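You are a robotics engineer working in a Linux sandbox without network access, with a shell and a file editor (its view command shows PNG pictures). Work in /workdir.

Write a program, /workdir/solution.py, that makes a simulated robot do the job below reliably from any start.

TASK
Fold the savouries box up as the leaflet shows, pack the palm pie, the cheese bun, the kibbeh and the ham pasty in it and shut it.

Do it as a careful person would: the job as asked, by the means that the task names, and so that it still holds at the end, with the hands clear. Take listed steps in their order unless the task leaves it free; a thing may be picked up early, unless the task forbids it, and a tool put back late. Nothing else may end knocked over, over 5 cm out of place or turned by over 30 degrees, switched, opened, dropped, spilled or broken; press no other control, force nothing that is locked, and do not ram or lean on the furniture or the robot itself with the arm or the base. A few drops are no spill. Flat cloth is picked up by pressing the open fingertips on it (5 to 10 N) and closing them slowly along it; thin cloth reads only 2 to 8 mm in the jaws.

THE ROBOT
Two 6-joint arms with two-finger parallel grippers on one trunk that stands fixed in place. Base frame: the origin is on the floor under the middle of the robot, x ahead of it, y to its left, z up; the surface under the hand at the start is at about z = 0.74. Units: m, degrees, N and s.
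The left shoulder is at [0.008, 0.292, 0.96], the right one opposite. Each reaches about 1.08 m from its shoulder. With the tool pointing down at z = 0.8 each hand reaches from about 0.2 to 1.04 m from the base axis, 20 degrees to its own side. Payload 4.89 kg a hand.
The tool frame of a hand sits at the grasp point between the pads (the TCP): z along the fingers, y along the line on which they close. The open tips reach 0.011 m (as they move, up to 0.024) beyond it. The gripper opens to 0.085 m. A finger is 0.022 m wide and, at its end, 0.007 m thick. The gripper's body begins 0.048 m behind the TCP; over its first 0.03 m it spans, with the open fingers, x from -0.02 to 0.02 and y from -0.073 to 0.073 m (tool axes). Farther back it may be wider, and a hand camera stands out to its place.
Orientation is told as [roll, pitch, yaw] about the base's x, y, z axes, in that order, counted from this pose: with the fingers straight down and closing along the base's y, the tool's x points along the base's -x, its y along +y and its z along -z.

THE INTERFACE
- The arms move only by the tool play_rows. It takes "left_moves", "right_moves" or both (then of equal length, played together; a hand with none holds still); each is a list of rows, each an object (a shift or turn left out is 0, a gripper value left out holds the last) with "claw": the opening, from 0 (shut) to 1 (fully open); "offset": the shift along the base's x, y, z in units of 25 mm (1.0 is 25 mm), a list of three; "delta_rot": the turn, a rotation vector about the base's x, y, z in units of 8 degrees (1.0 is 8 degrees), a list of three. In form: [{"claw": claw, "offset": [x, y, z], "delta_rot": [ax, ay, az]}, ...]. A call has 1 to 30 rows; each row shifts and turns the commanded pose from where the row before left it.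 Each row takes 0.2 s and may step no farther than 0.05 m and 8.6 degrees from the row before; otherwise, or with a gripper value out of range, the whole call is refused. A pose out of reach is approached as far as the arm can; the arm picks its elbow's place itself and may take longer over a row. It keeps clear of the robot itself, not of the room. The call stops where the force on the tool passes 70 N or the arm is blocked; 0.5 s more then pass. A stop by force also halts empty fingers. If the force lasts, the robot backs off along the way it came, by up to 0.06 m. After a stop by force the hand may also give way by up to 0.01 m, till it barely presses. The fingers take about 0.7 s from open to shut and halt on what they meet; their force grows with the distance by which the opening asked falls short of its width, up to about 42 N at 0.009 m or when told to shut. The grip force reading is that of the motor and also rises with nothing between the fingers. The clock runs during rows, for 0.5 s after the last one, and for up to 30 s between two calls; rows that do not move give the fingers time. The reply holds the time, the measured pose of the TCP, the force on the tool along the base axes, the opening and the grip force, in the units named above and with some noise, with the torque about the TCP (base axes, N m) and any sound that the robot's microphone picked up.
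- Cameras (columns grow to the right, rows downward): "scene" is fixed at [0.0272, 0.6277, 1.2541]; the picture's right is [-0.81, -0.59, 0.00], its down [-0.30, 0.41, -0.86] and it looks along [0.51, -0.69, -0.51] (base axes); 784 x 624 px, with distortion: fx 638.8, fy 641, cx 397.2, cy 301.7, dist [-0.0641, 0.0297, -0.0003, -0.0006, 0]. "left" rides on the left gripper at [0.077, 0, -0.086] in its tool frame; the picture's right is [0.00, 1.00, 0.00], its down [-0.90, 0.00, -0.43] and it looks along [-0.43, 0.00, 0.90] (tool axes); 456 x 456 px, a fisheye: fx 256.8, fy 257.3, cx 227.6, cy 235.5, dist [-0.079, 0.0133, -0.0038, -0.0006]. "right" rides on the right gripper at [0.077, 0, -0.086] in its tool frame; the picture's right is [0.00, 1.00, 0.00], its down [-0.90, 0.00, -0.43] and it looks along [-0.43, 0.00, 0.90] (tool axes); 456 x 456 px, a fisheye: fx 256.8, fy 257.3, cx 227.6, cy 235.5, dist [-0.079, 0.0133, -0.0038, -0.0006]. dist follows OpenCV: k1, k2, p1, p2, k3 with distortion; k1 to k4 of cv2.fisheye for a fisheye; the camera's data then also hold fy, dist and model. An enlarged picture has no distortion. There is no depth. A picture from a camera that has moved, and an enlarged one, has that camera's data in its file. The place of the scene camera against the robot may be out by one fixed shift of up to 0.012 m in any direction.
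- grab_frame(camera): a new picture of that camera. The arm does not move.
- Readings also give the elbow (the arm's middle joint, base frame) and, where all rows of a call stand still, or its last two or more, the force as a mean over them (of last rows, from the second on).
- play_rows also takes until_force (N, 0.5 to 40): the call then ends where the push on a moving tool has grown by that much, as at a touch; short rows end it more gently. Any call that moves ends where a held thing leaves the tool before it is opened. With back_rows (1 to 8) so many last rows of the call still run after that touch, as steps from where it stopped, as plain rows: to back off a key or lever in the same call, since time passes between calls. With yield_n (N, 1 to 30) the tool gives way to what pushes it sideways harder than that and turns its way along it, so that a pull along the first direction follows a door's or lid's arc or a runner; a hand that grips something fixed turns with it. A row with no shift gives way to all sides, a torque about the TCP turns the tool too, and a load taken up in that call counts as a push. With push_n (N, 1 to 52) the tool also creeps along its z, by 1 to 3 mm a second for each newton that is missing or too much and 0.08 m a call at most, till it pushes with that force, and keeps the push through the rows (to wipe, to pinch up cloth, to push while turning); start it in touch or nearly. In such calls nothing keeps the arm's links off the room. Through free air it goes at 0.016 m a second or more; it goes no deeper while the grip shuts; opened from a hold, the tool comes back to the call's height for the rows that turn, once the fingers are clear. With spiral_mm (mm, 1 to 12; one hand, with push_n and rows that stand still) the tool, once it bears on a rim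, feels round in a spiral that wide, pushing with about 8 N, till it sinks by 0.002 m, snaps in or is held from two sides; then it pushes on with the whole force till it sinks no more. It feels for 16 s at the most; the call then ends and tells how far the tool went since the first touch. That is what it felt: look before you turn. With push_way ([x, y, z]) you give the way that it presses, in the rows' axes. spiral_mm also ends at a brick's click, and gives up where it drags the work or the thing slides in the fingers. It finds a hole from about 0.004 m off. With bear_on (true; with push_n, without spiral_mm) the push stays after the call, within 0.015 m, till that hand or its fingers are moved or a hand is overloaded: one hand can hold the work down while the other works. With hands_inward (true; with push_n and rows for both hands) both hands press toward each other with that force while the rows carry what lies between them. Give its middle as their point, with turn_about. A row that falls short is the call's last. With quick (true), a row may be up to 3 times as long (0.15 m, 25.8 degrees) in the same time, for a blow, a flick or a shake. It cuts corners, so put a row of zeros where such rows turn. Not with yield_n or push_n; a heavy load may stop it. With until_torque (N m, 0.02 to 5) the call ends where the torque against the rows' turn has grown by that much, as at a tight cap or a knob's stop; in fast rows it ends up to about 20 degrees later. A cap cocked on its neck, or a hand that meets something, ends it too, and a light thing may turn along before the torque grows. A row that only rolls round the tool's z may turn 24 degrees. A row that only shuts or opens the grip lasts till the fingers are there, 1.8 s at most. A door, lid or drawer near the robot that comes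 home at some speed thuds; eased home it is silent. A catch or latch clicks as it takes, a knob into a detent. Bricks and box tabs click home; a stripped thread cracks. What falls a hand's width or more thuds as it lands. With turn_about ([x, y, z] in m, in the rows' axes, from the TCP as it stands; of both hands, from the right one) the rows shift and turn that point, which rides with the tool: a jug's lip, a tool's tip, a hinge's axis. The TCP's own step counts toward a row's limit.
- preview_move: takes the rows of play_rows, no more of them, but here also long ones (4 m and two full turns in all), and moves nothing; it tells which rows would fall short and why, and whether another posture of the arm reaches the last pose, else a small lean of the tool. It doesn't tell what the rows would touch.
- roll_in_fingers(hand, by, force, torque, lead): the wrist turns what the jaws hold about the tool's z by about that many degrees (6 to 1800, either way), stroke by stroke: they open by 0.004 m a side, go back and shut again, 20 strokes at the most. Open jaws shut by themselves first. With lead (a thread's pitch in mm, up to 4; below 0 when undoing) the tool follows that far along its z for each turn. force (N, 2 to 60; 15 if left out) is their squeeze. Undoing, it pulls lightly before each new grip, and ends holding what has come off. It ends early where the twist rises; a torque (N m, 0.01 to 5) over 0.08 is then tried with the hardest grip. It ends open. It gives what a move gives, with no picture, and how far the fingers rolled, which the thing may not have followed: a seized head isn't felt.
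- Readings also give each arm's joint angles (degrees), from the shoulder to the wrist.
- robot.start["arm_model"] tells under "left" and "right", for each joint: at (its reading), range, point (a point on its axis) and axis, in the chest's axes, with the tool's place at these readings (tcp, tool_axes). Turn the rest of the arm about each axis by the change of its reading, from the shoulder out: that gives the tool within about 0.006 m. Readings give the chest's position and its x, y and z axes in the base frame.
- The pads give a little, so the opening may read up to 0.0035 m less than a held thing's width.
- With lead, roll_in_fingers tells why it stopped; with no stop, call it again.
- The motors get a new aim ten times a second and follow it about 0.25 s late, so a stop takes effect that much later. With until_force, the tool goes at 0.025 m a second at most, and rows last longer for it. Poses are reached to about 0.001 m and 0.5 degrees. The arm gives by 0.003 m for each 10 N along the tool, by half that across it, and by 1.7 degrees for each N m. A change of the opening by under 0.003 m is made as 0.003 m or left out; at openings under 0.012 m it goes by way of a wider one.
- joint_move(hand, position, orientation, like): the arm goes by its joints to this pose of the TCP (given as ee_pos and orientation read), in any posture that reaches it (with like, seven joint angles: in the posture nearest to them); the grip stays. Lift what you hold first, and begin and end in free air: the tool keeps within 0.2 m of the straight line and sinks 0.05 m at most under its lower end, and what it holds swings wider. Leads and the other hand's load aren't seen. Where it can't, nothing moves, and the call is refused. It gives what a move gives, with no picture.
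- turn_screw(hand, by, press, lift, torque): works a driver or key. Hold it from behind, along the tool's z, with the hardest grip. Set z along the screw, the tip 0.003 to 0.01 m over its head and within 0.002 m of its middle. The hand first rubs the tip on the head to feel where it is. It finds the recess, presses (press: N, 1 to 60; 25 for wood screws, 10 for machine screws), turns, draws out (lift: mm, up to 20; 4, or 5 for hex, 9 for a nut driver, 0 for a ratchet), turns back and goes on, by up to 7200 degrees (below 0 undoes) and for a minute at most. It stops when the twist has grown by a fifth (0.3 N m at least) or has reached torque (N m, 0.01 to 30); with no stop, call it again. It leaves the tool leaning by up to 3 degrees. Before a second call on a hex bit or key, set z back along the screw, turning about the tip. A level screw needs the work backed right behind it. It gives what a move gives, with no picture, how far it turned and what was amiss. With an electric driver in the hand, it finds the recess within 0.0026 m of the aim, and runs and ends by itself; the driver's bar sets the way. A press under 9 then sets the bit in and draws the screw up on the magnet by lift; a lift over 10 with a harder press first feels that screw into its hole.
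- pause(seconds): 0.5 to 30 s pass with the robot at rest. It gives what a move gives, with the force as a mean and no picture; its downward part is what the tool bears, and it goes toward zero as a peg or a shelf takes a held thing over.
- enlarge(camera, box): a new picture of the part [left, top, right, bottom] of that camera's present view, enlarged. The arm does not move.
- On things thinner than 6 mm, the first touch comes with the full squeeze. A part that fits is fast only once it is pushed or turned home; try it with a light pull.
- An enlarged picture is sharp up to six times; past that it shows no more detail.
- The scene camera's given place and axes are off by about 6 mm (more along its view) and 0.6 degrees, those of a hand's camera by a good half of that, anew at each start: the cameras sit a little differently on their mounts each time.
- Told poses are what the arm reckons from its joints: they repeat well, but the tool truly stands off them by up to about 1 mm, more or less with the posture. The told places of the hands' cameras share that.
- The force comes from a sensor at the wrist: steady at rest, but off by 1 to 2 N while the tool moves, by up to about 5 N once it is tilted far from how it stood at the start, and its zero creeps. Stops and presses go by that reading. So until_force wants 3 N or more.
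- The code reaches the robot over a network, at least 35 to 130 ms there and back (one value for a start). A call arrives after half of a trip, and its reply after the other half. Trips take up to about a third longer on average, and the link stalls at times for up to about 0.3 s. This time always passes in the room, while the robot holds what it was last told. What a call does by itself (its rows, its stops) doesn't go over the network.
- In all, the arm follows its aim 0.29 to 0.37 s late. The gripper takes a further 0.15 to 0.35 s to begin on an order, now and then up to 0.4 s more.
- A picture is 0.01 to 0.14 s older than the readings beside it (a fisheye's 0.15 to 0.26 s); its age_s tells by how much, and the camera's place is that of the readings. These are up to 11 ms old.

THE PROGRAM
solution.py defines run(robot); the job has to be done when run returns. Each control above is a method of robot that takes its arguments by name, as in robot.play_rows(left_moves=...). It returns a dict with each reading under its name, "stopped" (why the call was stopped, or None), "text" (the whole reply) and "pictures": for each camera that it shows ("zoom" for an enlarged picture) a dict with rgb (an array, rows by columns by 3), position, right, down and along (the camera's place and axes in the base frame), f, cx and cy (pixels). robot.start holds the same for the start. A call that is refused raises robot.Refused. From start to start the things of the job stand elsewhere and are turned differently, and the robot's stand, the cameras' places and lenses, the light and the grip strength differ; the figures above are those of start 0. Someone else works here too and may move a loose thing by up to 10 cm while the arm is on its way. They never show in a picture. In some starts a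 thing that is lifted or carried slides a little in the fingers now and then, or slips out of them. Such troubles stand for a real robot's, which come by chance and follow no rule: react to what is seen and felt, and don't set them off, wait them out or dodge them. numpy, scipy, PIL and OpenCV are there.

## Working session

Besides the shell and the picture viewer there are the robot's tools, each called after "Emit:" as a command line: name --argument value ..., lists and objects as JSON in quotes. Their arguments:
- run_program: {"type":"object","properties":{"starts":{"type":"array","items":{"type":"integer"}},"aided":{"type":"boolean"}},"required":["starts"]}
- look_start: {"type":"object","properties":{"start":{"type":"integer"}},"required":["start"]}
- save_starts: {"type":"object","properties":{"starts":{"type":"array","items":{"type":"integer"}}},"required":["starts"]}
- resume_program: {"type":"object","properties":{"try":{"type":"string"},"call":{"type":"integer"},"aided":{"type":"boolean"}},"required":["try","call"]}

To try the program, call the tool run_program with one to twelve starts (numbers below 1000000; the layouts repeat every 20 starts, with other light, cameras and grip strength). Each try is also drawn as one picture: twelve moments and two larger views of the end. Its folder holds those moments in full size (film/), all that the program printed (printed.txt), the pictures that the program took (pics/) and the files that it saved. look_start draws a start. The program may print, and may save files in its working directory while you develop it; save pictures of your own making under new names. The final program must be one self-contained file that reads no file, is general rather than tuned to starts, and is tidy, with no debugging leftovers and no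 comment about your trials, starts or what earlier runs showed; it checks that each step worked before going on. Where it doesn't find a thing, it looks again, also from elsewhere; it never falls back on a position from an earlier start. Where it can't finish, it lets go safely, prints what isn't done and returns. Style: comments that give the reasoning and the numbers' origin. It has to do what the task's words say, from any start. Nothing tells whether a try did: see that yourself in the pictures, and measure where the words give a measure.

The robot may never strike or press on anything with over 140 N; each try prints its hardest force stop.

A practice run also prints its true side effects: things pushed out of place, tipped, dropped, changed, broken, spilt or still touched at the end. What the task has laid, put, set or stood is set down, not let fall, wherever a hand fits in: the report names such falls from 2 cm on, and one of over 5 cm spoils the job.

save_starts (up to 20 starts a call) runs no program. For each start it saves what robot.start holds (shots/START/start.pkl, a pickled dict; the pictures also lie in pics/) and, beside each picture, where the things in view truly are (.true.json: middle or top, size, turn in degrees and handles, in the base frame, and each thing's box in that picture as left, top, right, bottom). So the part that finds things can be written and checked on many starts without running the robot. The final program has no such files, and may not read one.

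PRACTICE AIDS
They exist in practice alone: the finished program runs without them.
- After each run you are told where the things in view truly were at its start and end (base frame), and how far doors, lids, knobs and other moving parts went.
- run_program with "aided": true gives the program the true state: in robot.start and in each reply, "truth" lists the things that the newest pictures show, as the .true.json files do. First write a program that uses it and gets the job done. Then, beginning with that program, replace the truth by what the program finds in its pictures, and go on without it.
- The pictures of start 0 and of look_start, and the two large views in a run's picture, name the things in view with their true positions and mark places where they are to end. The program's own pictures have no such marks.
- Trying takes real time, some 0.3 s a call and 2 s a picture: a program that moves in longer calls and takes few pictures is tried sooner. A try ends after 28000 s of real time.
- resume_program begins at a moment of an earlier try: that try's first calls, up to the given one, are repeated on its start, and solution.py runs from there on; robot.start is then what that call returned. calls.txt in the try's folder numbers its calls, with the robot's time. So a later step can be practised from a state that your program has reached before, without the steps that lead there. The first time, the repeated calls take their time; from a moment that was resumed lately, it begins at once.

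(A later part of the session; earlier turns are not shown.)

```bash
cd /workdir && cat src/e_paths.py
```

```text
# ----------------------------------------------------------------------------------------------
# The fingers' paths for each fold, in the box frame.
#
# The card is light, so one hand presses it to the table while the other folds. A crease gives at
# about 0.18 N m and springs back to about 0.62 * (the angle it was bent to - 15), so each is bent
# well past where it has to stay. The front hand works from the -y end, the back hand from +y.
# ----------------------------------------------------------------------------------------------

FRONT, BACK = -1, 1
RISE = Way(above=125)  # with the TCP this high the fingertips pass over the walls
PRESS = 8  # arm, finger and card give this much to a push of about 14 N on an edge


def park(end, away=0, height=190):
    """Above its own end of the box, where a hand's camera sees all of it."""
    y = -140 - away if end == FRONT else 260
    return [Way(above=height - 20), Way(vec(0, y, height), tool(Y * end), OPEN)]


@dataclass(eq=False)
class Hold:
    """Shut fingers pressed on the card at x = 0, with the wrist leaning out of the other's way."""
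    y: float
    end: int
    lean: float
    camera: np.ndarray
    press: float = 42

    def at(self, z, **pace):
        return tip_at((0, self.y, CARD + z), tool(self.camera, Y * self.end, self.lean), 0, **pace)

    def path(self):
        return [self.at(125), self.at(15), self.at(5), self.at(-5, step=7)]


SIDE_HOLDS = {end: Hold(45 * end, end, 22, Y * end) for end in (FRONT, BACK)}
BACK_HOLD = Hold(45, BACK, 30, -X)  # edgewise, to pass between the two back ears
LID_HOLD, BASE_HOLD = Hold(165, FRONT, 22, -Y), Hold(0, FRONT, 15, -Y, 35)


@dataclass
class Lever:
    """A panel that lies flat, to be raised by the pad of the outer finger.

    No finger gets under card on a table. The pad is pressed against the panel's edge instead, hard
    enough for friction to carry the edge up. The crease then stays bent a little, and there is
    room to push from beneath.
    """
    name: object
    crease: np.ndarray
    out: np.ndarray
    length: float
    camera: np.ndarray
    width: float = 47  # keeps the other finger, which the lean lifts, off the card

    def pad(self, r, z, lean=6, **pace):
        """The pad's tip `r` outside the crease and `z` above the table."""
        return tip_at(self.crease + self.out * r + Z * z, tool(self.camera, self.out, lean), self.width,
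                      self.out, **pace)

    def hover(self):
        return self.pad(self.length + 8, 130)

    def press_edge(self, sink=0):
        """Slide the pad along the table, aiming PRESS mm past the edge."""
        edge = self.length
        return [RISE, self.hover(), self.pad(edge + 8, 12), self.pad(edge + 8, 4),
                self.pad(edge + 7, -0.7, rows=2), self.pad(edge - PRESS, -0.7 - sink, step=5)]

    def lift(self, top, squeeze, z):
        """Carry the edge round the crease, aiming `squeeze` inside its circle and a little ahead."""
        return [self.pad((self.length - squeeze - min(1.5, a / 6)) * cs(a)[0],
                         z + (self.length - squeeze * 0.8) * cs(a)[1] + min(1.5, a * 0.35))
                for a in np.arange(0, top + 0.1, 2.5)]

    def get_under(self, top):
        edge = self.length
        return [self.pad(edge * cs(top)[0] + 8, edge * cs(top)[1] + 1, rows=2),
                self.pad(edge + 5, edge * cs(top)[1] * 0.6), self.pad(edge + 5, 2.5, rows=2), self.pad(edge, 2.5)]

    def bend(self, angle, raised=0, **pace):
        """Where the pad holds the panel at an angle: first under its edge, then tip on its back."""
        c, s = cs(angle)
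        if angle < 84:
            below, lead = np.interp(angle, (10, 84), (7, 10)), np.interp(angle, (10, 45, 75), (4, 3, 0))
            r, z = self.length * c + 1.5 * s - lead - 0.1 * below, 1.5 + self.length * s - below
        else:
            r, z = (self.length - 9) * c + 1.5 * s, 1.5 + (self.length - 9) * s - 1.5 * c
        return self.pad(r, z + raised, **pace)

    def push_over(self, peak):
        return [self.bend(a) for a in (*range(10, 45, 5), *range(45, peak - 3, 9), peak)]

    def push_again(self, rest, peak, dwell):
        """Bend a panel that stands at `rest` once more, and hold it there: the crease creeps."""
        first = int(np.clip(rest - 25, 10, 70))
        return [RISE, self.bend(first, 100), self.bend(first, 20), self.bend(first, step=10),
                *[self.bend(a) for a in range(first + 8, peak - 6, 9)], self.bend(peak, rows=3), Way(rows=dwell)]

    def let_back(self, peak):
        return [*[self.bend(a) for a in np.arange(peak - 15, 0.62 * peak - 35, -15)], Way(by=Z * 30), RISE]

    def outline(self, peak):
        return self.press_edge() + self.push_over(peak)


def side_lever(sx, end):
    return Lever(('side', sx), vec(HALF * sx, 35 * end, 0), X * sx, WALL, Y * end)


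def wing_lever(sx):
    return Lever(('wing', sx), vec(LID_HALF * sx, 240, 0), X * sx, 46, Y)


def inner_lever(camera):
    return Lever('inner wall', vec(0, -138, 0), -Y, 56, camera)


def front_lever(camera):
    return Lever('front wall', vec(0, -HALF, 0), -Y, 112.4, camera)


FLAP_LEVER = Lever('flap', vec(0, LID_END, 0), Y, 45.4, -X)


def ear_path(sx, sy, side=62):
    """Sweep an ear in with the back of the inner finger, then pinch it flat against its side.

    The push is low down and far out on the ear. Else the side, whose crease is already broken,
    would give way instead.
    """
    def at(inward, along, width, z=20, lean=8, **pace):
        leaning = turn(np.cross(Z, X * sx), lean) @ vec(-inward * sx, along * sy, z)
        return tip_at(vec(HALF * sx, EAR * sy, 1.5) + leaning, tool(Y * sy, X * sx, lean), width, -X * sx, **pace)

    # It starts upright and nearly shut, which keeps the wrist close to the box. The fingers lag
    # behind the arm, so they get time wherever the opening changes.
    clear = -WALL * cs(side)[0] - 21
    return [RISE, at(clear, 52, 14, 110, 0), Way(rows=2), at(clear, 52, 14, 25, 0), at(clear, 52, 14, 12, 0),
            at(-14, 52, 14, 9, step=10), at(2, 51, 14, 8, step=8), at(15, 43, 14, 10, step=8),
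            at(22, 32, 14, 16, step=8), at(22, 28, 50, rows=4), Way(rows=4), at(24, -24, 50, step=10),
            Way(rows=2), at(10.5, -26, 12, rows=4), Way(rows=4),
            at(24, -24, 50, rows=4), at(24, -24, 50, 70, step=20), RISE]


def front_chain(wall, top, inner, r=52.5):
    """(Outward, up) from the front crease to a point `r` along the inner wall, at these bends."""
    return vec(0, 1.5) + 53 * vec(*cs(wall)) + 6.9 * vec(*cs(wall + top)) + r * vec(*cs(wall + top + inner))


def raise_front_path(camera):
    """Push the lifted inner wall round till the front wall, which follows it, stands up."""
    def at(wall, rest, below, push):
        c, s = cs(wall + rest)
        if wall + rest < 90:
            r, z = front_chain(wall, 0.4 * rest, 0.6 * rest) - vec(0.1, 1) * below
        else:
            r, z = front_chain(wall, 0.4 * rest, 0.6 * rest, 52.5 - below)
        return pad(r + 1.5 * s - 0.4 * push + 1, z - 1.5 * c)

    pad, edge = front_lever(camera).pad, front_lever(camera).length + 1
    return [pad(106, 40, rows=2), pad(edge + 3, 24), pad(edge + 5, 2.5, rows=2), pad(edge, 2.5),
            *[at(0, a, np.interp(a, (10, 50), (7, 13)), np.interp(a, (10, 50), (10, 4))) for a in range(10, 56, 5)],
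            Way(rows=2), *[at(a, 55 - 0.1 * a, 13, 3) for a in range(4, 21, 4)],
            *[at(a, 55 - 0.2 * a, 13, 3) for a in range(25, 46, 5)],
            *[at(a, 55 - 0.25 * a, 13 + 0.2 * (a - 45), 2) for a in range(52, 95, 7)]]


def crease_top_path(camera):
    """Lean the front wall in on the ears and push just above its top, to break the upper crease."""
    def at(wall, top, inner, r, push=0, **pace):
        behind = vec(*cs(wall + top + inner + 90)) * (1.5 - 0.4 * push)
        return front_lever(camera).pad(*(front_chain(wall, top, inner, r) - behind), 16, **pace)

    return [at(75, 3, 25, 30, step=10), at(75, 3, 25, 10, step=10), at(85, 5, 25, 9), at(95, 6, 28, 9),
            at(103, 8, 30, 9, 3), at(109, 12, 34, 9, 8), Way(rows=3),
            at(109, 22, 36, 10, 10), at(109, 32, 36, 12, 10), at(109, 42, 36, 14, 9), Way(rows=3),
            at(109, 52, 34, 16, 8), at(109, 62, 32, 18, 7), at(109, 70, 30, 20, 6), Way(rows=6),
            at(100, 55, 25, 20), at(85, 45, 20, 20), at(70, 35, 18, 20), at(55, 25, 15, 20), at(40, 25, 15, 20),
            Way(by=Z * 70), Way(above=150)]


def nudge_path(sx):
    """Push a side nearly upright. Its crease rubs, so it stays at 70 from there, not at 54."""
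    def at(x, z, **pace):
        return tip_at((x * sx, -30, z), tool(-Y), 0, **pace)

    # The arm lags, so it waits till it is down: else the fingertips would land on the top edge.
    return [RISE, at(135, 115), Way(), at(135, 32), Way(rows=3), at(99, 32, step=12), Way(rows=2),
            at(125, 32, step=12), at(125, 115), Way()]


def brace_path():
    """Stand both sides upright by pressing down on the bevels of the two back ears at once."""
    def at(angle, dz, **pace):
        c, s = cs(angle)
        x, z = HALF + 47.2 * c - 48 * s, 1.5 + 47.2 * s + 48 * c
        return tip_at((0, EAR, z + dz), tool(Y), min(OPEN, 2 * (x - 7)), **pace)

    return [RISE, at(73, 50), at(73, 8), at(73, 0, step=4), *[at(a, -2) for a in range(75, 88, 3)],
            at(90, -3), at(92, -10, rows=3), Way(rows=2)]


def roll_path(camera):
    """Take the front wall between the fingers and close them, rolling the inner wall down inside."""
    def at(r, z, lean, width, finger=-Y, **pace):
        return tip_at((0, -HALF - r, z), tool(camera, -Y, lean), width, finger, **pace)

    def span(wall, top, inner, down, r, **pace):
        # The outer tip on the front wall, `down` from its top; the inner tip on the inner wall.
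        outer = vec(0, 1.5) + (53 - down) * vec(*cs(wall)) + 1.5 * vec(*cs(wall - 90))
        gap = front_chain(wall, top, inner, r) + 1.5 * vec(*cs(wall + top + inner - 90)) - outer
        return at(*outer, np.degrees(np.arctan2(gap[1], -gap[0])), np.hypot(*gap), **pace)

    def pinch(y, z, lean):
        # The inner tip at (y, z) from the front crease, the outer pad on the wall's top edge.
        return at(-y, z, -lean, (y + 1.5) * cs(lean)[0] + (54.5 - z) * cs(lean)[1], Y, rows=2)

    return [Way(above=150), at(85, 120, 35, 38), at(75, 40, 35, 38), at(50, 43, 35, 38, step=8),
            span(70, 45, 25, 2, 30, step=6), span(80, 58, 25, 6, 30, rows=2), span(87, 75, 25, 10, 30, rows=2),
            Way(rows=3), span(90, 90, 20, 14, 31, rows=2), span(90, 90, 32, 19, 32, rows=2),
            pinch(31.3, 32.2, 2), pinch(26.7, 28, 7), pinch(22.2, 25.2, 10), Way(rows=3),
            pinch(19.5, 25.3, 8.5), pinch(16.8, 25.5, 7), pinch(14.7, 26, 5), pinch(12.7, 26.3, 3.5), Way(rows=4),
            pinch(10, 26.8, 1.5), pinch(8, 27, 0), Way(rows=5), at(-3.3, 27, 0, 5, None, rows=4), Way(rows=2)]


def bite_path(camera, opening):
    """Pinch again lower down, where a weak grip has the leverage to drag the tabs over the base."""
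    def at(z, width, gap, **pace):
        return tip_at((0, -HALF - CARD / 2 + gap / 2, z), tool(camera), width, **pace)

    wide = opening + 9
    return [at(27, wide, wide - 2, rows=2), Way(rows=2), at(13, wide, wide - 2, step=5), Way(),
            at(13, 0, opening, rows=2), at(13, 0, 9.6, rows=5), Way(rows=4),
            at(13, 13, 9.6), Way(rows=2), at(27, 13, 9.6, step=5), Way(), at(27, 4, 9.6), Way(rows=3)]


def seat_way(camera, z, out=55, y=-77, lean=30, **pace):
    """Shut fingers on the top of the front wall, beside the pinching hand and off its camera."""
    return tip_at(vec(0, y, z) - camera * out, tool(-camera, -camera, lean), 0, **pace)


def seat_approach(camera):
    return [seat_way(camera, 105, 40, 130, 0), seat_way(camera, 78, 58, -10), seat_way(camera, 72)]


def seat_path(camera):
    # The hand may have to turn the long way round, so it first draws back from the other one.
    return [Way(by=Z * 20, step=8), RISE, Way(by=Y * 52), *seat_approach(camera),
            seat_way(camera, 56, step=4), seat_way(camera, 50, step=3), Way()]


def flap_way(wall, lid, flap, width=0, raised=0, **pace):
    """Fingers round the flap, 18 mm from its crease, when the three creases have these bends."""
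    y, z = (vec(HALF, 1.5) + (LID_START - HALF) * vec(*cs(wall))
            + (LID_END - LID_START) * vec(*cs(wall + lid)) + (18 + raised) * vec(*cs(wall + lid + flap)))
    return tip_at((0, y, z), tool(-X, Y, 90 - wall - lid - flap), width, **pace)


def lid_path():
    """Lead the pinched flap so that the back crease and the lid's crease break in turn.

    Pushed from behind, the weaker one would take all the bend. The lid's crease is kept a little
    bent, so that the card never pulls taut, and the flap is never straightened.
    """
    bends = [(0, 0, 75), (2, 8, 68), (7, 16, 60), (14, 22, 52), (32, 22, 44), (50, 22, 40),
             (36, 38, 40), (20, 55, 40), (20, 42, 44), (22, 28, 46)]
    return [flap_way(*(vec(*a) + (vec(*b) - a) * share), step=12)
            for a, b in zip(bends, bends[1:]) for share in (1 / 3, 2 / 3, 1)]


def back_wall_path():
    """Get behind the half-raised lid, run down its back and push the back wall itself upright."""
    def at(y, z, lean=0, **pace):
        return tip_at((0, y + 11, z), tool(Y, Y, lean), 40, **pace)

    return [Way(above=170), at(310, 170), at(325, 40), at(275, 45, step=10),
            *[at(HALF + 203 * cs(a)[0], 203 * cs(a)[1] - 25) for a in range(30, 79, 6)],
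            at(122, 140, 15, step=10), at(124, 90, 22, step=10), at(128, 25, 22, step=10),
            at(100, 25, 22, step=6), at(88, 32, 18, step=4), at(81, 38, 15, step=3), Way(rows=12),
            at(95, 35, 18, step=5), at(170, 50, 18, step=12), at(240, 70, 10, step=15), at(260, 170)]


def front_way(y, z, lean, **pace):
    """The front hand, wide open, with the sides of its fingertips toward the box."""
    c, s = cs(lean)
    return tip_at((0, y - 11 * c, z - 11 * s), tool(-Y, -Y, lean), 70, **pace)


def straddle_way(lid, back=1, z=40, **pace):
    """The back hand astride the rear corner: one tip on the back wall, the other on the lid."""
    c, s = cs(lid)
    lean = 90 - lid + np.degrees(np.arcsin((1.5 * (1 - c) + (54.7 - z) * s) / OPEN))
    return tip_at((0, HALF + 1.5 + back, z), tool(-X, Y, lean), OPEN, Y, **pace)


def straddle_path():
    return [straddle_way(48, 195, 130), straddle_way(48, 190, 80), straddle_way(48, 150), straddle_way(48, 100, step=12),
            straddle_way(48, 30, step=8), straddle_way(48, step=6)]


def side_grip_way(sx, end, z=22, width=2, **pace):
    """Fingers round the middle of a raised side: the one handle that the flat card offers."""
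    return tip_at((HALF * sx, -10, z), tool(Y * end), width, **pace)
```

```bash
cd /workdir && sed -n 1,330p src/g_job.py
```

```text
# ----------------------------------------------------------------------------------------------
# The job. Each step looks at what is still to do, does it and checks it, so it can be repeated.
# ----------------------------------------------------------------------------------------------

SIDES = (('side', -1), ('side', 1))
LOCKED = dict.fromkeys(['front wall', 'wall top', *SIDES], 90)
RAISED = {'back wall': 41, 'lid': 26}
SHUT = {'back wall': 89, 'lid': 92, 'flap': 88}
OVER_LID = 265  # with the TCP this high the fingertips pass over the raised lid
LOWEST_IN_BOX = 7  # with the fingertips this high the knuckles still clear the walls
OVER_WALL, OVER_TRAY = 75, 48  # fingertip heights at which a held savoury passes these


@dataclass
class Step:
    name: str
    do: object
    needs: Needs
    bends: dict = field(default_factory=dict)  # how it leaves the creases that it works on


class Job:
    def __init__(self, robot):
        self.robot, self.arms, self.room = robot, Arms(robot), Room()
        self.mounts = {camera: np.zeros(6) for camera in MOUNT_ERROR}
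        self.box = None
        self.hands = {}  # the hand at each end of the box
        self.firm = set()  # creases that are locked at a right angle
        self.holding = None  # the Hold that is in force
        self.picked = None  # the savoury that was last taken up, and from where
        self.attempt = 0  # how often the present step has failed

    # ---- moving and looking

    def move(self, ways):
        self.arms.move({self.hands[end]: path for end, path in ways.items()}, self.box)

    def rows(self, end, ways):
        return len(self.arms.path(self.hands[end], ways, self.box))

    def force(self, end):
        return self.arms.force(self.hands[end], self.box)

    def bend(self, *names):
        return sum(self.box.bend.get(name, 0) for name in names)

    def look(self, *cameras):
        self.arms.settle()  # a picture is up to 0.26 s old and the arm 0.37 s late
        self.arms.trim_aims()
        return [View(c, self.robot.grab_frame(camera=c)['pictures'][c], self.mounts[c]) for c in cameras]

    def survey(self):
        """Find the blank, correct the three cameras on it, and map what stands round it."""
        views = [View(c, picture, self.mounts[c]) for c, picture in self.robot.start['pictures'].items()]
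        for middle in (vec(480, 150), vec(520, 300), vec(520, 0)):
            bare, card = table_map(views)
            score, *pose = match_shape((card - bare) / np.maximum(card + bare, 1), WORLD.faces(), range(-180, 180, 4))
            found, wide, views = Box(*pose), views, []
            if score > 0.4:
                middle = found.to_world(70 * Y)[:2]
            for swing, ahead, apart, height in ((0, 0, 130, 250), (80, -20, 110, 210), (150, -40, 150, 230)):
                with suppress(Trouble):  # a view from short of the aim is as good
                    self.arms.move({hand: [Way(above=height),
                                           Way(vec(max(middle[0], 440) + ahead, middle[1] - 40 + side * apart, height),
                                               tool(turn(Z, -side * swing) @ -X), OPEN)]
                                    for hand, side in SIDE.items()}, WORLD)
                views += self.look(*HANDS)
            views += self.look('scene')
            fit = fit_box(found, views, calibrate=True, reaches=(12, 8, 4, 2, 2))
            # Every view has to agree: the blank may have been moved between two of them.
            if fit.edges > 900 and max(share_on_bare(fit.box, [view]) for view in views[:-1]) < 0.02:
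                self.box, self.hands = fit.box, hands_for(fit.box.yaw)
                self.room.update(views + wide, self.box)
                if self.room.tray and self.room.leaflet:
                    return
            for mount in self.mounts.values():
                mount[:] = 0
        raise Trouble('the blank, the tray and the leaflet were not all found')

    def see(self, aims=None, likely=True):
        """Bring the model up to date, after trying to leave some creases bent as in `aims`."""
        aims = aims or {}
        for search in (False, True, True):
            if search:
                self.park()
            views = self.look('scene', *HANDS)
            box = self.box.bent(aims) if likely else self.box
            starts = [search_box(box, view) for view in views[1:]] if search else [box]
            for box in starts:
                loose = [name for name, angle in box.bend.items() if angle and name not in self.firm]
                rough = replace(fit_box(box, views, loose, slack=10).box, bend=box.bend)
                fit = fit_box(sweep_creases(rough, aims, views), views, loose)
                if (fit.edges > 100 and max(fit.doubt['x'], fit.doubt['y']) < 1.5
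                        and share_on_bare(fit.box, views[1:]) < 0.02):
                    self.box = fit.box
                    return views
        raise Trouble('the box is not to be made out')

    def hold(self, hold, other):
        """Press the card to the table, while the other hand goes along the waypoints `other`."""
        if self.holding is hold:
            return
        self.let_go()
        self.move({hold.end: [RISE, hold.at(125)], -hold.end: other})
        self.see()
        self.move({hold.end: hold.path()})
        self.holding = hold
        # The arm's give differs with its posture and the way it is pushed, so the press is trimmed.
        for _ in range(2):
            self.move({hold.end: [Way(by=(self.force(hold.end) - Z * hold.press) * (0.3, 0.3, GIVE))]})
        if abs(self.force(hold.end)[2] - hold.press) > 12:
            raise Trouble('the holding hand does not press as it should')
        before = self.box
        self.see()
        if np.linalg.norm(self.box.origin - before.origin) > 8:
            raise Trouble('the box moved under the holding hand')

    def let_go(self):
        if self.holding:
            hand, self.holding = self.hands[self.holding.end], None
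            self.arms.move({hand: [Way(WORLD.to_box(self.arms.pose(hand)[0]) + Z * 2, step=8), RISE]}, WORLD)

    @property
    def clear_height(self):
        return OVER_LID if self.bend('flap') > 20 else 190  # the lid is raised after the flap

    def park(self, away=0):
        self.let_go()
        self.move({end: park(end, away, self.clear_height) for end in self.hands})

    def back_off(self):
        """Let go of the card, lift both hands alike, so that they cannot meet, and part them."""
        self.holding = None
        places = {end: self.box.to_box(self.arms.pose(hand)[0]) for end, hand in self.hands.items()}
        rise = self.clear_height - min(place[2] for place in places.values())
        self.move({end: [Way(places[end] + Z * 3, width=min(OPEN, self.arms.opening(hand) + 12), step=8),
                         Way(rows=4), Way(above=min(places[end][2] + rise, 330), step=20), Way(rows=2)]
                   for end, hand in self.hands.items()})
        self.arms.forget_aims()  # at rest in free air, the hands are where they were sent
        with suppress(Trouble):
            self.move({end: [Way(by=Y * 50 * end)] for end in self.hands})

    # ---- placing the box

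    def margin(self, needs, box=None):
        box = box or self.box
        return needs.margin(self.room, box, vec(box.x, box.y, box.yaw)[None])[0]

    def make_room(self, needs):
        """Slide the box to a better place if the next step would be cramped where it stands."""
        def ease(box):
            return min(self.margin(needs[0], box), 2 * (30 - skew(box.yaw)))

        for _ in range(3):
            if ease(self.box) > 6 or max(map(self.bend, SIDES)) < 45:
                break
            goal = best_place(self.room, self.box, needs)
            if ease(goal) < ease(self.box) + 5:
                break
            self.slide_to(goal)
        if self.margin(needs[0]) < -8:
            raise Trouble('there is no room to work round the box')

    def slide_to(self, goal):
        def worth(choice):
            sx, end = choice
            needs = Needs({end: [side_grip_way(sx, end, width=70)]})
            return min(self.margin(needs), self.margin(needs, goal), 30) - 3 * end

        ends = (FRONT,) if self.bend('back wall') > 10 else (FRONT, BACK)  # a raised lid bars the back
        sx, end = max(((sx, end) for sx in (-1, 1) for end in ends if self.bend(('side', sx)) >= 45), key=worth)
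        self.let_go()
        self.move({-end: park(-end, 60)})
        self.move({end: [RISE, side_grip_way(sx, end, 120, 70)]})
        self.see()
        self.move({end: [side_grip_way(sx, end, 70, 70), side_grip_way(sx, end, width=70, step=15),
                         side_grip_way(sx, end, width=20, rows=3), Way(rows=3), side_grip_way(sx, end), Way(rows=5)]})
        if self.arms.squeeze(self.hands[end]) < 5:
            raise Trouble('the fingers did not get hold of the side')
        rows = int(2 + np.linalg.norm(goal.origin - self.box.origin) / 12 + abs(goal.yaw - self.box.yaw) / 4)
        self.box = replace(goal, bend=self.box.bend)
        self.move({end: [side_grip_way(sx, end, rows=rows), Way(rows=2), Way(width=20), Way(rows=3),
                         Way(width=70), Way(rows=4), Way(above=140, step=20)],
                   -end: [replace(park(-end, 60)[-1], rows=rows)]})
        self.see({('side', sx): self.bend(('side', sx))})

    # ---- folding

    def lift(self, end, lever, top=30):
        """Raise a flat panel by friction on its edge. Gives the lever with its crease as felt."""
        # Pulling toward the robot makes an arm rise by about 1 mm. The holder leans against it.
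        sink = 1.2 * max(0, (self.box.axes @ lever.out)[0])
        self.move({end: lever.press_edge(sink), -end: [Way(by=lever.out * 2)]})
        tip, push = self.arms.tip(self.hands[end], self.box, lever.out), self.force(end) @ lever.out
        beyond = (tip - lever.crease) @ lever.out - lever.length
        if push < 3 or abs(beyond) > 6:
            raise Trouble(f'the edge of {lever.name} is not where it was seen')
        lever = replace(lever, crease=lever.crease + lever.out * beyond)
        # 14.5 N is about twice the push at which friction overcomes the crease.
        squeeze = (beyond + PRESS) / max(push, 4) * (14.5 + 3 * self.attempt)
        self.move({end: lever.lift(top, squeeze, tip[2])})
        if self.force(end) @ lever.out < 5:
            raise Trouble(f'{lever.name} slipped off the pad')
        return lever

    def fold(self, hold, lever, peak, least, dwell=0):
        """Bend a panel to `peak` till it stays up by `least` degrees."""
        end = -hold.end
        self.hold(hold, [RISE, lever.hover()])
        for _ in range(4):
            if self.bend(lever.name) >= least:
                return
            if self.bend(lever.name) < 12:
                felt = self.lift(end, lever)
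                self.move({end: felt.get_under(30) + felt.push_over(peak) + [Way(rows=dwell + 1)] + felt.let_back(peak),
                           -end: [Way(rows=8), Way(by=-lever.out * 2, rows=8)]})
            else:
                self.move({end: lever.push_again(self.bend(lever.name), peak, 2 * dwell + 5) + lever.let_back(peak)})
            self.see({lever.name: least + 5})
        if self.bend(lever.name) < least - 6:
            raise Trouble(f'{lever.name} does not stay up')

    def fold_ears(self, hold):
        sy = -hold.end
        self.hold(hold, ear_path(-1, sy)[:2])
        for sx in (-1, 1):
            if self.bend(('ear', sx, sy)) < 65:
                self.move({sy: ear_path(sx, sy, self.bend(('side', sx))) + [tip_at((0, 100 * sy, 130), tool(Y * sy), 50)]})
                self.see({('side', sx): 66, ('ear', sx, sy): 91})
            if self.bend(('ear', sx, sy)) < 65:
                raise Trouble('an ear still stands out')

    def lock_front(self):
        """Raise the front wall, roll the inner wall down over the ears and press its tabs home."""
        if self.bend('front wall') < 82 or self.arms.clicks < 2:
            self.arms.clicks = 0
            camera = max((X, -X), key=lambda camera: min(self.margin(front_needs(camera)), 15))
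            self.raise_front(camera)
            self.roll_front(camera)
            self.seat_front(camera)
            self.see(LOCKED)
        # Left to itself the wall leans out at 65. Tabs that went home before do not click again.
        if self.bend('front wall') < 82 or self.bend('wall top') < 60 or self.arms.clicks + self.attempt < 2:
            raise Trouble('the tabs of the inner wall did not catch')
        self.firm = {'front wall', 'wall top', *SIDES, ('ear', -1, FRONT), ('ear', 1, FRONT)}
        self.box = self.box.bent(dict.fromkeys(self.firm, 89.5))

    def raise_front(self, camera):
        self.hold(BACK_HOLD, [Way(above=150), inner_lever(camera).hover()])
        if self.bend('front wall') < 25:
            self.lift(FRONT, inner_lever(camera), 45)
            self.move({FRONT: raise_front_path(camera) + crease_top_path(camera),
                       BACK: [Way(rows=8), Way(by=Y * 2, rows=8)]})
            self.see({'front wall': 62, 'wall top': 20, **dict.fromkeys(SIDES, 58)})
        if self.bend('front wall') < 25:
            raise Trouble('the front wall did not come up')
        for _ in range(3):
            low = [side for side in SIDES if self.bend(side) < 66]
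            if low:
                self.move({FRONT: [way for _, sx in low for way in nudge_path(sx)]})
                self.see(dict.fromkeys(low, 70))
        if min(map(self.bend, SIDES)) < 60:
            raise Trouble('a side leans out too far to be braced')

    def roll_front(self, camera):
        """The inner wall only passes between the sides while the other hand holds them upright."""
        self.let_go()
        self.move({BACK: brace_path()[:2], FRONT: roll_path(camera)[:2]})
        self.see()
        self.move({BACK: brace_path()})
        if self.force(BACK)[2] < 2:
            raise Trouble('the fingers missed the back ears')
        self.move({FRONT: roll_path(camera)})
        # Wall, ear and inner wall make 9 mm, and up to 13 while the top is not yet bent square.
        for _ in range(3):
            if 13 < self.arms.opening(self.hands[FRONT]) < 28:
                self.move({FRONT: bite_path(camera, self.arms.opening(self.hands[FRONT]))})
        if not 6 < self.arms.opening(self.hands[FRONT]) < 14:
            raise Trouble('the inner wall did not roll down')

    def seat_front(self, camera):
        """Only the pinch keeps the tabs over their slots, so it stays, and pushes down as well."""
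        press = seat_path(camera)
        self.move({BACK: press, FRONT: [Way(rows=self.rows(BACK, press) - 9), Way(by=-Z * 6, rows=6)]})
        for z in (45, 41, 38):
            if self.arms.clicks < 2 and self.force(BACK)[2] < 55:
                self.move({BACK: [seat_way(camera, z, step=3), Way()], FRONT: [Way(by=-Z * 2)]})
        self.move({FRONT: [Way(width=12, by=Z * 6, rows=4), Way(rows=3)], BACK: [seat_way(camera, 45, step=3)]})
        self.move({BACK: [seat_way(camera, 72, step=10), *seat_approach(camera)[::-1]]})
        self.move({FRONT: [Way(width=30, rows=3), Way(width=70, rows=3), Way(by=Z * 90, step=20)] + park(FRONT),
                   BACK: park(BACK)})

    def raise_lid(self):
        """Take the lid by its flap to break both its creases, then stand the back wall up."""
        def round_flap(*more, **pace):
            wall, lid = self.bend('back wall'), self.bend('lid')
            return flap_way(wall, lid, np.clip(75 - wall - lid, 46, 75), *more, **pace)

        self.hold(BASE_HOLD, [Way(above=OVER_LID - 75), round_flap(OPEN, 100)])
        if self.bend('back wall') < 12 or self.bend('back wall', 'lid') < 35:
            self.move({BACK: [round_flap(OPEN, 40), round_flap(OPEN, step=10), Way(rows=2),
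                              round_flap(20, rows=4), Way(rows=3), round_flap(), Way(rows=4)]})
            self.move({BACK: lid_path()})
            self.move({BACK: [Way(width=60), Way(rows=5), flap_way(22, 28, 46, 60, 45, step=12), Way(by=Y * 70)]})
            self.see({'back wall': 22, 'lid': 27})
        if self.bend('back wall') < 8 or self.bend('back wall', 'lid') < 30:
            raise Trouble('the lid did not come up')
        self.move({BACK: back_wall_path()})
        self.park()
        self.see(RAISED)
        if self.bend('back wall', 'lid') < 55:
            raise Trouble('the lid does not stay up')

    def shut(self):
        """Fold the lid down with the wings inside the sides, tucking the flap behind the front."""
        if self.bend('flap') < 25:
            raise Trouble('the flap has lost its crease and would jam')
        for food in self.missing():
            self.pack(food)
        self.park()
        self.move({FRONT: [front_way(-100, 110, 30)]})
        self.see()
        # The front hand stands as a stop, or the back hand would only push the box away.
        self.move({FRONT: [front_way(-92, 45, 30), front_way(-83.5, 42, 30, step=4)], BACK: straddle_path()})
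        for lid in (58, 66):
            self.move({BACK: [straddle_way(lid, rows=4), Way()]})
            if self.force(BACK)[2] > 15:
                raise Trouble('a wing caught on a side')
        self.move({FRONT: [front_way(-110, 45, 30, step=8), front_way(-112, 85, 0), front_way(-104, 85, 0), Way(),
                           front_way(-85, 68, 0, step=5), front_way(-70, 60, 0, step=4), front_way(-70, 53, 0, step=4)]})
```

```bash
cd /workdir && sed -n 331,620p src/g_job.py
```

```text
        self.move({BACK: [straddle_way(72, rows=4), straddle_way(77, rows=4), straddle_way(82, 3, rows=4),
                          Way(rows=3), straddle_way(82, 5, rows=2)]})
        self.move({FRONT: [front_way(-70, 59, 0, step=4), front_way(-82, 62, 5, step=4), front_way(-90, 110, 10, step=15)]})
        self.move({BACK: [straddle_way(86, 5, rows=4), Way()]})
        self.move({FRONT: [front_way(-45, 90, 10), front_way(-45, 61, 10, step=4), Way()]})
        self.move({BACK: [Way(by=vec(0, 10, 5), step=5), Way(by=vec(0, 60, 90))]})
        self.move({FRONT: [front_way(-45, 58, 10, step=3), Way(rows=4)], BACK: park(BACK)})
        if self.force(FRONT)[2] > 15:
            raise Trouble('something keeps the lid from going down')
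        self.move({FRONT: [Way(by=Z * 16, step=4)] + park(FRONT)})
        self.arms.settle(3)  # a lid that is not caught takes a moment to spring up
        self.see(SHUT)
        if self.bend('back wall', 'lid') < 170:
            raise Trouble('the lid does not stay shut')

    # ---- packing

    @property
    def packer(self):
        return 'right' if self.room.tray.y < self.box.y else 'left'

    def slot(self, food):
        """A thing's place in the box, mirrored so that the hand's camera points to the robot."""
        x, y, yaw = food.slot
        if cs(self.box.yaw)[0] < 0:
            x, yaw = -x, 180 - yaw
        return Box(*self.box.to_world(vec(x, y, 0))[:2], self.box.yaw + yaw)

    def foot(self, place):
        """Height of what a thing at this place lies on: the tray, the base of the box or the table."""
        if max(abs(self.room.tray.to_box(place.origin))) < Room.TRAY[0]:
            return 4
        return CARD if max(abs(self.box.to_box(place.origin))) < HALF else 0

    def freedom(self, ways, frame, things):
        """The mm that the packing hand has to spare along these waypoints."""
        spare, things = [], frame.to_box(things)
        for way in ways:
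            stretch, twist, _ = arm_posture(self.packer, frame.to_world(way.place), frame.axes @ way.axes)
            over_tray = frame.to_world(hand_corners(way)) + Z * 50  # so only the leaflet counts
            spare += [hand_gap(things, way), self.room.clearance(over_tray).min(),
                      stretch - 160, 165 - abs(twist), frame.to_world(way.place)[0] - 230]
        return min(spare)

    def find(self, food):
        """Look for a savoury over the tray, then over the box, then on either side of the box."""
        tray, box = self.room.tray.origin, self.box.origin
        for middle, height in ((tray, 150), (box, 200), ((tray + box) / 2, OVER_LID),
                               (box - X * 130, OVER_LID), (box + X * 130, OVER_LID)):
            ways = [Way(WORLD.to_box(middle) + vec(15, 0, z), tool(-X), OPEN) for z in (OVER_LID, height)]
            self.arms.move({self.packer: [Way(above=OVER_LID), *ways]}, WORLD)
            view, = self.look(self.packer)
            place = find_food(view, food, CARD, self.room)
            if place:
                return place, view
        raise Trouble(f'the {food.name} is not to be seen')

    def grip_frame(self, food, place, view):
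        """Turn the frame of a savoury so that its -x is the best side for the hand's camera."""
        mask, level = colour_mask(view, *[other.colour for other in FOODS]), CELLS + Z * 17
        taken = np.uint8(view.at(mask, view.project(level)) > 0.5)
        others = level[cv2.morphologyEx(taken, cv2.MORPH_OPEN, np.ones((3, 3))) > 0]
        own = vec(food.length, food.width) / 2 + 6
        others = others[np.sum((place.to_box(others)[:, :2] / own) ** 2, 1) > 1]
        things = np.vstack([others, upright_points(self.box)])
        ways = [tip_at(Z * z, tool(-X), food.width + 12) for z in (12, 50, 100)]

        def worth(frame):
            swing = abs(wrap(frame.yaw - self.slot(food).yaw))
            return min(self.freedom(ways, frame, things), 14) - 0.02 * swing

        turns = range(0, 360, 15 if food.round else 180)
        return max((replace(place, yaw=place.yaw + angle) for angle in turns), key=worth)

    def lower_round(self, food, frame, wide):
        """Feel with the open fingertips for what the savoury lies on, then rise to grip it."""
        hand = self.packer
        self.arms.move({hand: [tip_at(Z * 45, tool(-X), wide),
                               tip_at(Z * (self.foot(frame) + 3), tool(-X), wide, step=9)]}, frame)
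        self.arms.settle()
        free = self.arms.force(hand, frame)[2]
        for _ in range(5):
            self.arms.move({hand: [Way(by=-Z * 2.2)]}, frame)
            self.arms.settle()
            push = self.arms.force(hand, frame)[2] - free
            if push > 2:
                break
        sink = tip_depth(food.touch) - tip_depth(wide)  # the fingertips swing down as they close
        self.arms.move({hand: [Way(by=Z * (push * GIVE + sink + food.grip))]}, frame)

    def close_gently(self, food):
        """Close till the grip holds, with much less than the 7 N that dent."""
        width = food.touch
        for _ in range(6):
            # The gripper makes no change under 3 mm, so each try starts from a little wider.
            self.arms.move({self.packer: [Way(width=width + 4), Way(rows=3),
                                          Way(width=width), Way()]}, WORLD)
            self.arms.settle()  # a running motor reads high
            squeeze = self.arms.squeeze(self.packer)
            if food.squeeze <= squeeze <= 5:
                return
            width += 0.5 if squeeze > 5 else -0.5  # the firmest takes 4.7 N a millimetre
        raise Trouble(f'the fingers did not meet the {food.name}')

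    def pick(self, food, place, view):
        hand, wide = self.packer, food.width + 12
        for _ in range(4):
            # The last look is from just above it, so that nothing has time to change.
            frame = self.grip_frame(food, place, view)
            ways = [tip_at(Z * z, tool(-X), wide) for z in (self.arms.tip(hand, frame)[2], 60)]
            self.arms.move({hand: ways}, frame)
            view, = self.look(hand)
            place = find_food(view, food, self.foot(frame), self.room)
            if not place:
                place, view = self.find(food)
            elif np.linalg.norm(place.origin - frame.origin) < 6:
                break
        else:
            raise Trouble(f'the {food.name} does not stay in view')
        twist = 0 if food.round else wrap(2 * (place.yaw - frame.yaw)) / 2
        frame = replace(place, yaw=frame.yaw + twist)
        self.lower_round(food, frame, wide)
        self.close_gently(food)
        self.arms.loaded, self.picked = hand, (food, frame)

    def route(self, food, start, goal):
        """Waypoints that carry a savoury low, round the lid if need be, and up over the wall."""
        def through(*corners):
            corners = [self.box.to_box(start.origin), *corners, self.box.to_box(goal.origin)]
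            points = np.vstack([np.linspace(a, b, 2 + int(np.linalg.norm(b - a) / 18))
                                for a, b in zip(corners, corners[1:])])
            heights = np.interp(abs(points).max(1), (130, 170), (OVER_WALL, OVER_TRAY))
            yaws = start.yaw - self.box.yaw + np.linspace(0, wrap(goal.yaw - start.yaw), len(points))
            return [tip_at(point + Z * z, tool(turn(Z, yaw) @ -X), food.touch, step=18)
                    for point, z, yaw in zip(points, heights, yaws)]

        routes, things = [through()], upright_points(self.box)
        for x in (-190, 190):
            routes += [through(vec(x, -30, 0)), through(vec(x, 320, 0), vec(x, -30, 0))]
        return max(routes, key=lambda ways: min(self.freedom(ways, self.box, things), 15) - len(ways) / 9)

    def set_down(self, food, place, slid=0):
        """Lower the held savoury till its foot touches, open the fingers a little and rise."""
        def at(z, step):
            return tip_at(Z * z - X * slid, tool(-X), food.touch, step=step)

        hand, squeeze = self.packer, self.arms.squeeze(self.packer)
        self.arms.move({hand: [at(OVER_WALL, 18), at(38, 12)]}, place)
        if self.arms.squeeze(hand) < 0.5 < squeeze - 0.5:  # the fingers would come down on it
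            raise Trouble(f'the {food.name} slipped out')
        low = max(self.foot(place) + food.grip, LOWEST_IN_BOX)
        self.arms.move({hand: [at(25, 12), at(low, 5)]}, place)
        self.arms.loaded = None
        self.arms.move({hand: [Way(width=food.width + 5), Way(rows=4), Way(by=Z * 36, step=9), Way(above=140)]}, WORLD)

    def slide_in_grip(self, food):
        """How far the held savoury has slid along the pads. If it is gone, the hand is free."""
        hand = self.packer
        view = self.see()[1 + HANDS.index(hand)]
        tip, (_, axes) = self.arms.tip(hand, WORLD), self.arms.pose(hand)
        held = find_food(view, food, tip[2] - food.grip, self.room)
        if held and np.linalg.norm((WORLD.to_world(tip) - held.origin)[:2]) < 18:
            slid = (WORLD.to_world(tip) - held.origin)[:2] @ axes[:2, 0]
            return slid if abs(slid) > 6 else 0  # the pads hide some of it, which shifts it by 4
        if self.arms.squeeze(hand) < 0.6:
            self.arms.loaded = None
        return 0

    def in_place(self, food, place):
        """The slots are 9 mm apart, but after some tries anywhere near will do."""
        return place and np.linalg.norm(place.origin - self.slot(food).origin) < 9 + 6 * self.attempt

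    def pack(self, food):
        if self.arms.loaded:
            self.slide_in_grip(food)
        if not self.arms.loaded:
            self.park(130)
            place, view = self.find(food)
            if self.in_place(food, place):
                return
            self.pick(food, place, view)
            self.arms.move({self.packer: self.route(*self.picked, self.slot(food))}, self.box)
        slid = self.slide_in_grip(food)
        if not self.arms.loaded:
            raise Trouble(f'the {food.name} slipped out')
        self.set_down(food, self.slot(food), slid)
        view = self.see()[1 + HANDS.index(self.packer)]
        if not self.in_place(food, find_food(view, food, CARD, self.room)):
            raise Trouble(f'the {food.name} does not lie in its place')

    def missing(self):
        """The savouries that are not seen in the box."""
        self.park()
        view = self.see()[1 + HANDS.index(self.hands[FRONT])]
        if self.bend('back wall', 'lid') > 100:  # the lid hides them
            return []
        places = {food: find_food(view, food, CARD, self.room) for food in FOODS}
        return [food for food, place in places.items()
                if not place or max(abs(self.box.to_box(place.origin))) > HALF]

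    # ---- the whole

    def steps(self):
        def folding(name, hold, lever, peak, least, dwell=0, borne_to=HALF):
            return Step(name, lambda: self.fold(hold, lever, peak, least, dwell),
                        Needs({hold.end: hold.path(), -hold.end: lever.outline(peak)}, borne_to=borne_to),
                        {lever.name: least + 5})

        def side(sx, end):
            # Past 145 degrees the ears bear on the base and get bent backward.
            return folding('fold up a side', SIDE_HOLDS[-end], side_lever(sx, end), 156, 60)

        def ears(hold):
            return Step('turn in two ears', lambda: self.fold_ears(hold),
                        Needs({hold.end: hold.path(), -hold.end: ear_path(-1, -hold.end) + ear_path(1, -hold.end)}),
                        dict.fromkeys([*SIDES, ('ear', -1, -hold.end), ('ear', 1, -hold.end)], 90))

        # The first side has to be folded where the blank lies, so it is the one with most room.
        sx, end = max(((sx, end) for sx in (-1, 1) for end in (FRONT, BACK)),
                      key=lambda choice: min(self.margin(side(*choice).needs), 20) + 4 * choice[1])
        front = Either([front_needs(X), front_needs(-X)])
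        lid = Needs({FRONT: BASE_HOLD.path(), BACK: [flap_way(0, 0, 75, OPEN), *lid_path(), *back_wall_path()]})
        shut = Needs({FRONT: [front_way(-110, 45, 30), front_way(-70, 53, 0), *park(FRONT, 130)],
                      BACK: straddle_path() + [straddle_way(86)]})
        # Wings and flap are creased while the lid still lies flat and can be held down. The wings
        # must stay past upright to enter the sides. The flap must stay well short of it: its
        # spring against the inner wall is what keeps the lid shut.
        return [side(sx, end), side(-sx, BACK), ears(SIDE_HOLDS[FRONT]), ears(BACK_HOLD),
                Step('lock the front wall', self.lock_front, front, LOCKED),
                *[folding('crease a wing', LID_HOLD, wing_lever(sx), 176, 96, 12, 260) for sx in (-1, 1)],
                folding('crease the flap', LID_HOLD, FLAP_LEVER, 100, 36, 0, 280),
                Step('raise the lid', self.raise_lid, lid, RAISED),
                *[Step(f'pack the {food.name}', lambda food=food: self.pack(food), shut) for food in FOODS],
                Step('shut the lid', self.shut, shut, SHUT)]

    def work(self, steps):
        """Do the steps in order, taking each off the list when it is done."""
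        while steps:
            for self.attempt in range(4):
                try:
                    if self.attempt:
                        self.back_off()
                        self.park()
                        self.see(steps[0].bends, likely=False)
                    self.make_room([step.needs for step in steps])
                    steps[0].do()
                    break
                except Trouble as trouble:
                    print(f'{steps[0].name}: {trouble}')
            else:
                return
            steps.pop(0)

    def give_up(self):
        """Put back what is in the hand and leave the hands clear."""
        try:
            if self.arms.loaded:
                self.set_down(*self.picked)
            self.back_off()
        except Trouble as trouble:
            print(f'The hands may not be clear: {trouble}')


def run(robot):
    job = Job(robot)
    try:
        job.survey()
    except Trouble as trouble:
        print(f'Nothing is done: {trouble}')
        return
    steps = job.steps()
    job.work(steps)
    if steps:
        job.give_up()
        print('Not done: ' + ', '.join(step.name for step in steps))
    else:
        print('The box is folded, packed and shut.')
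```

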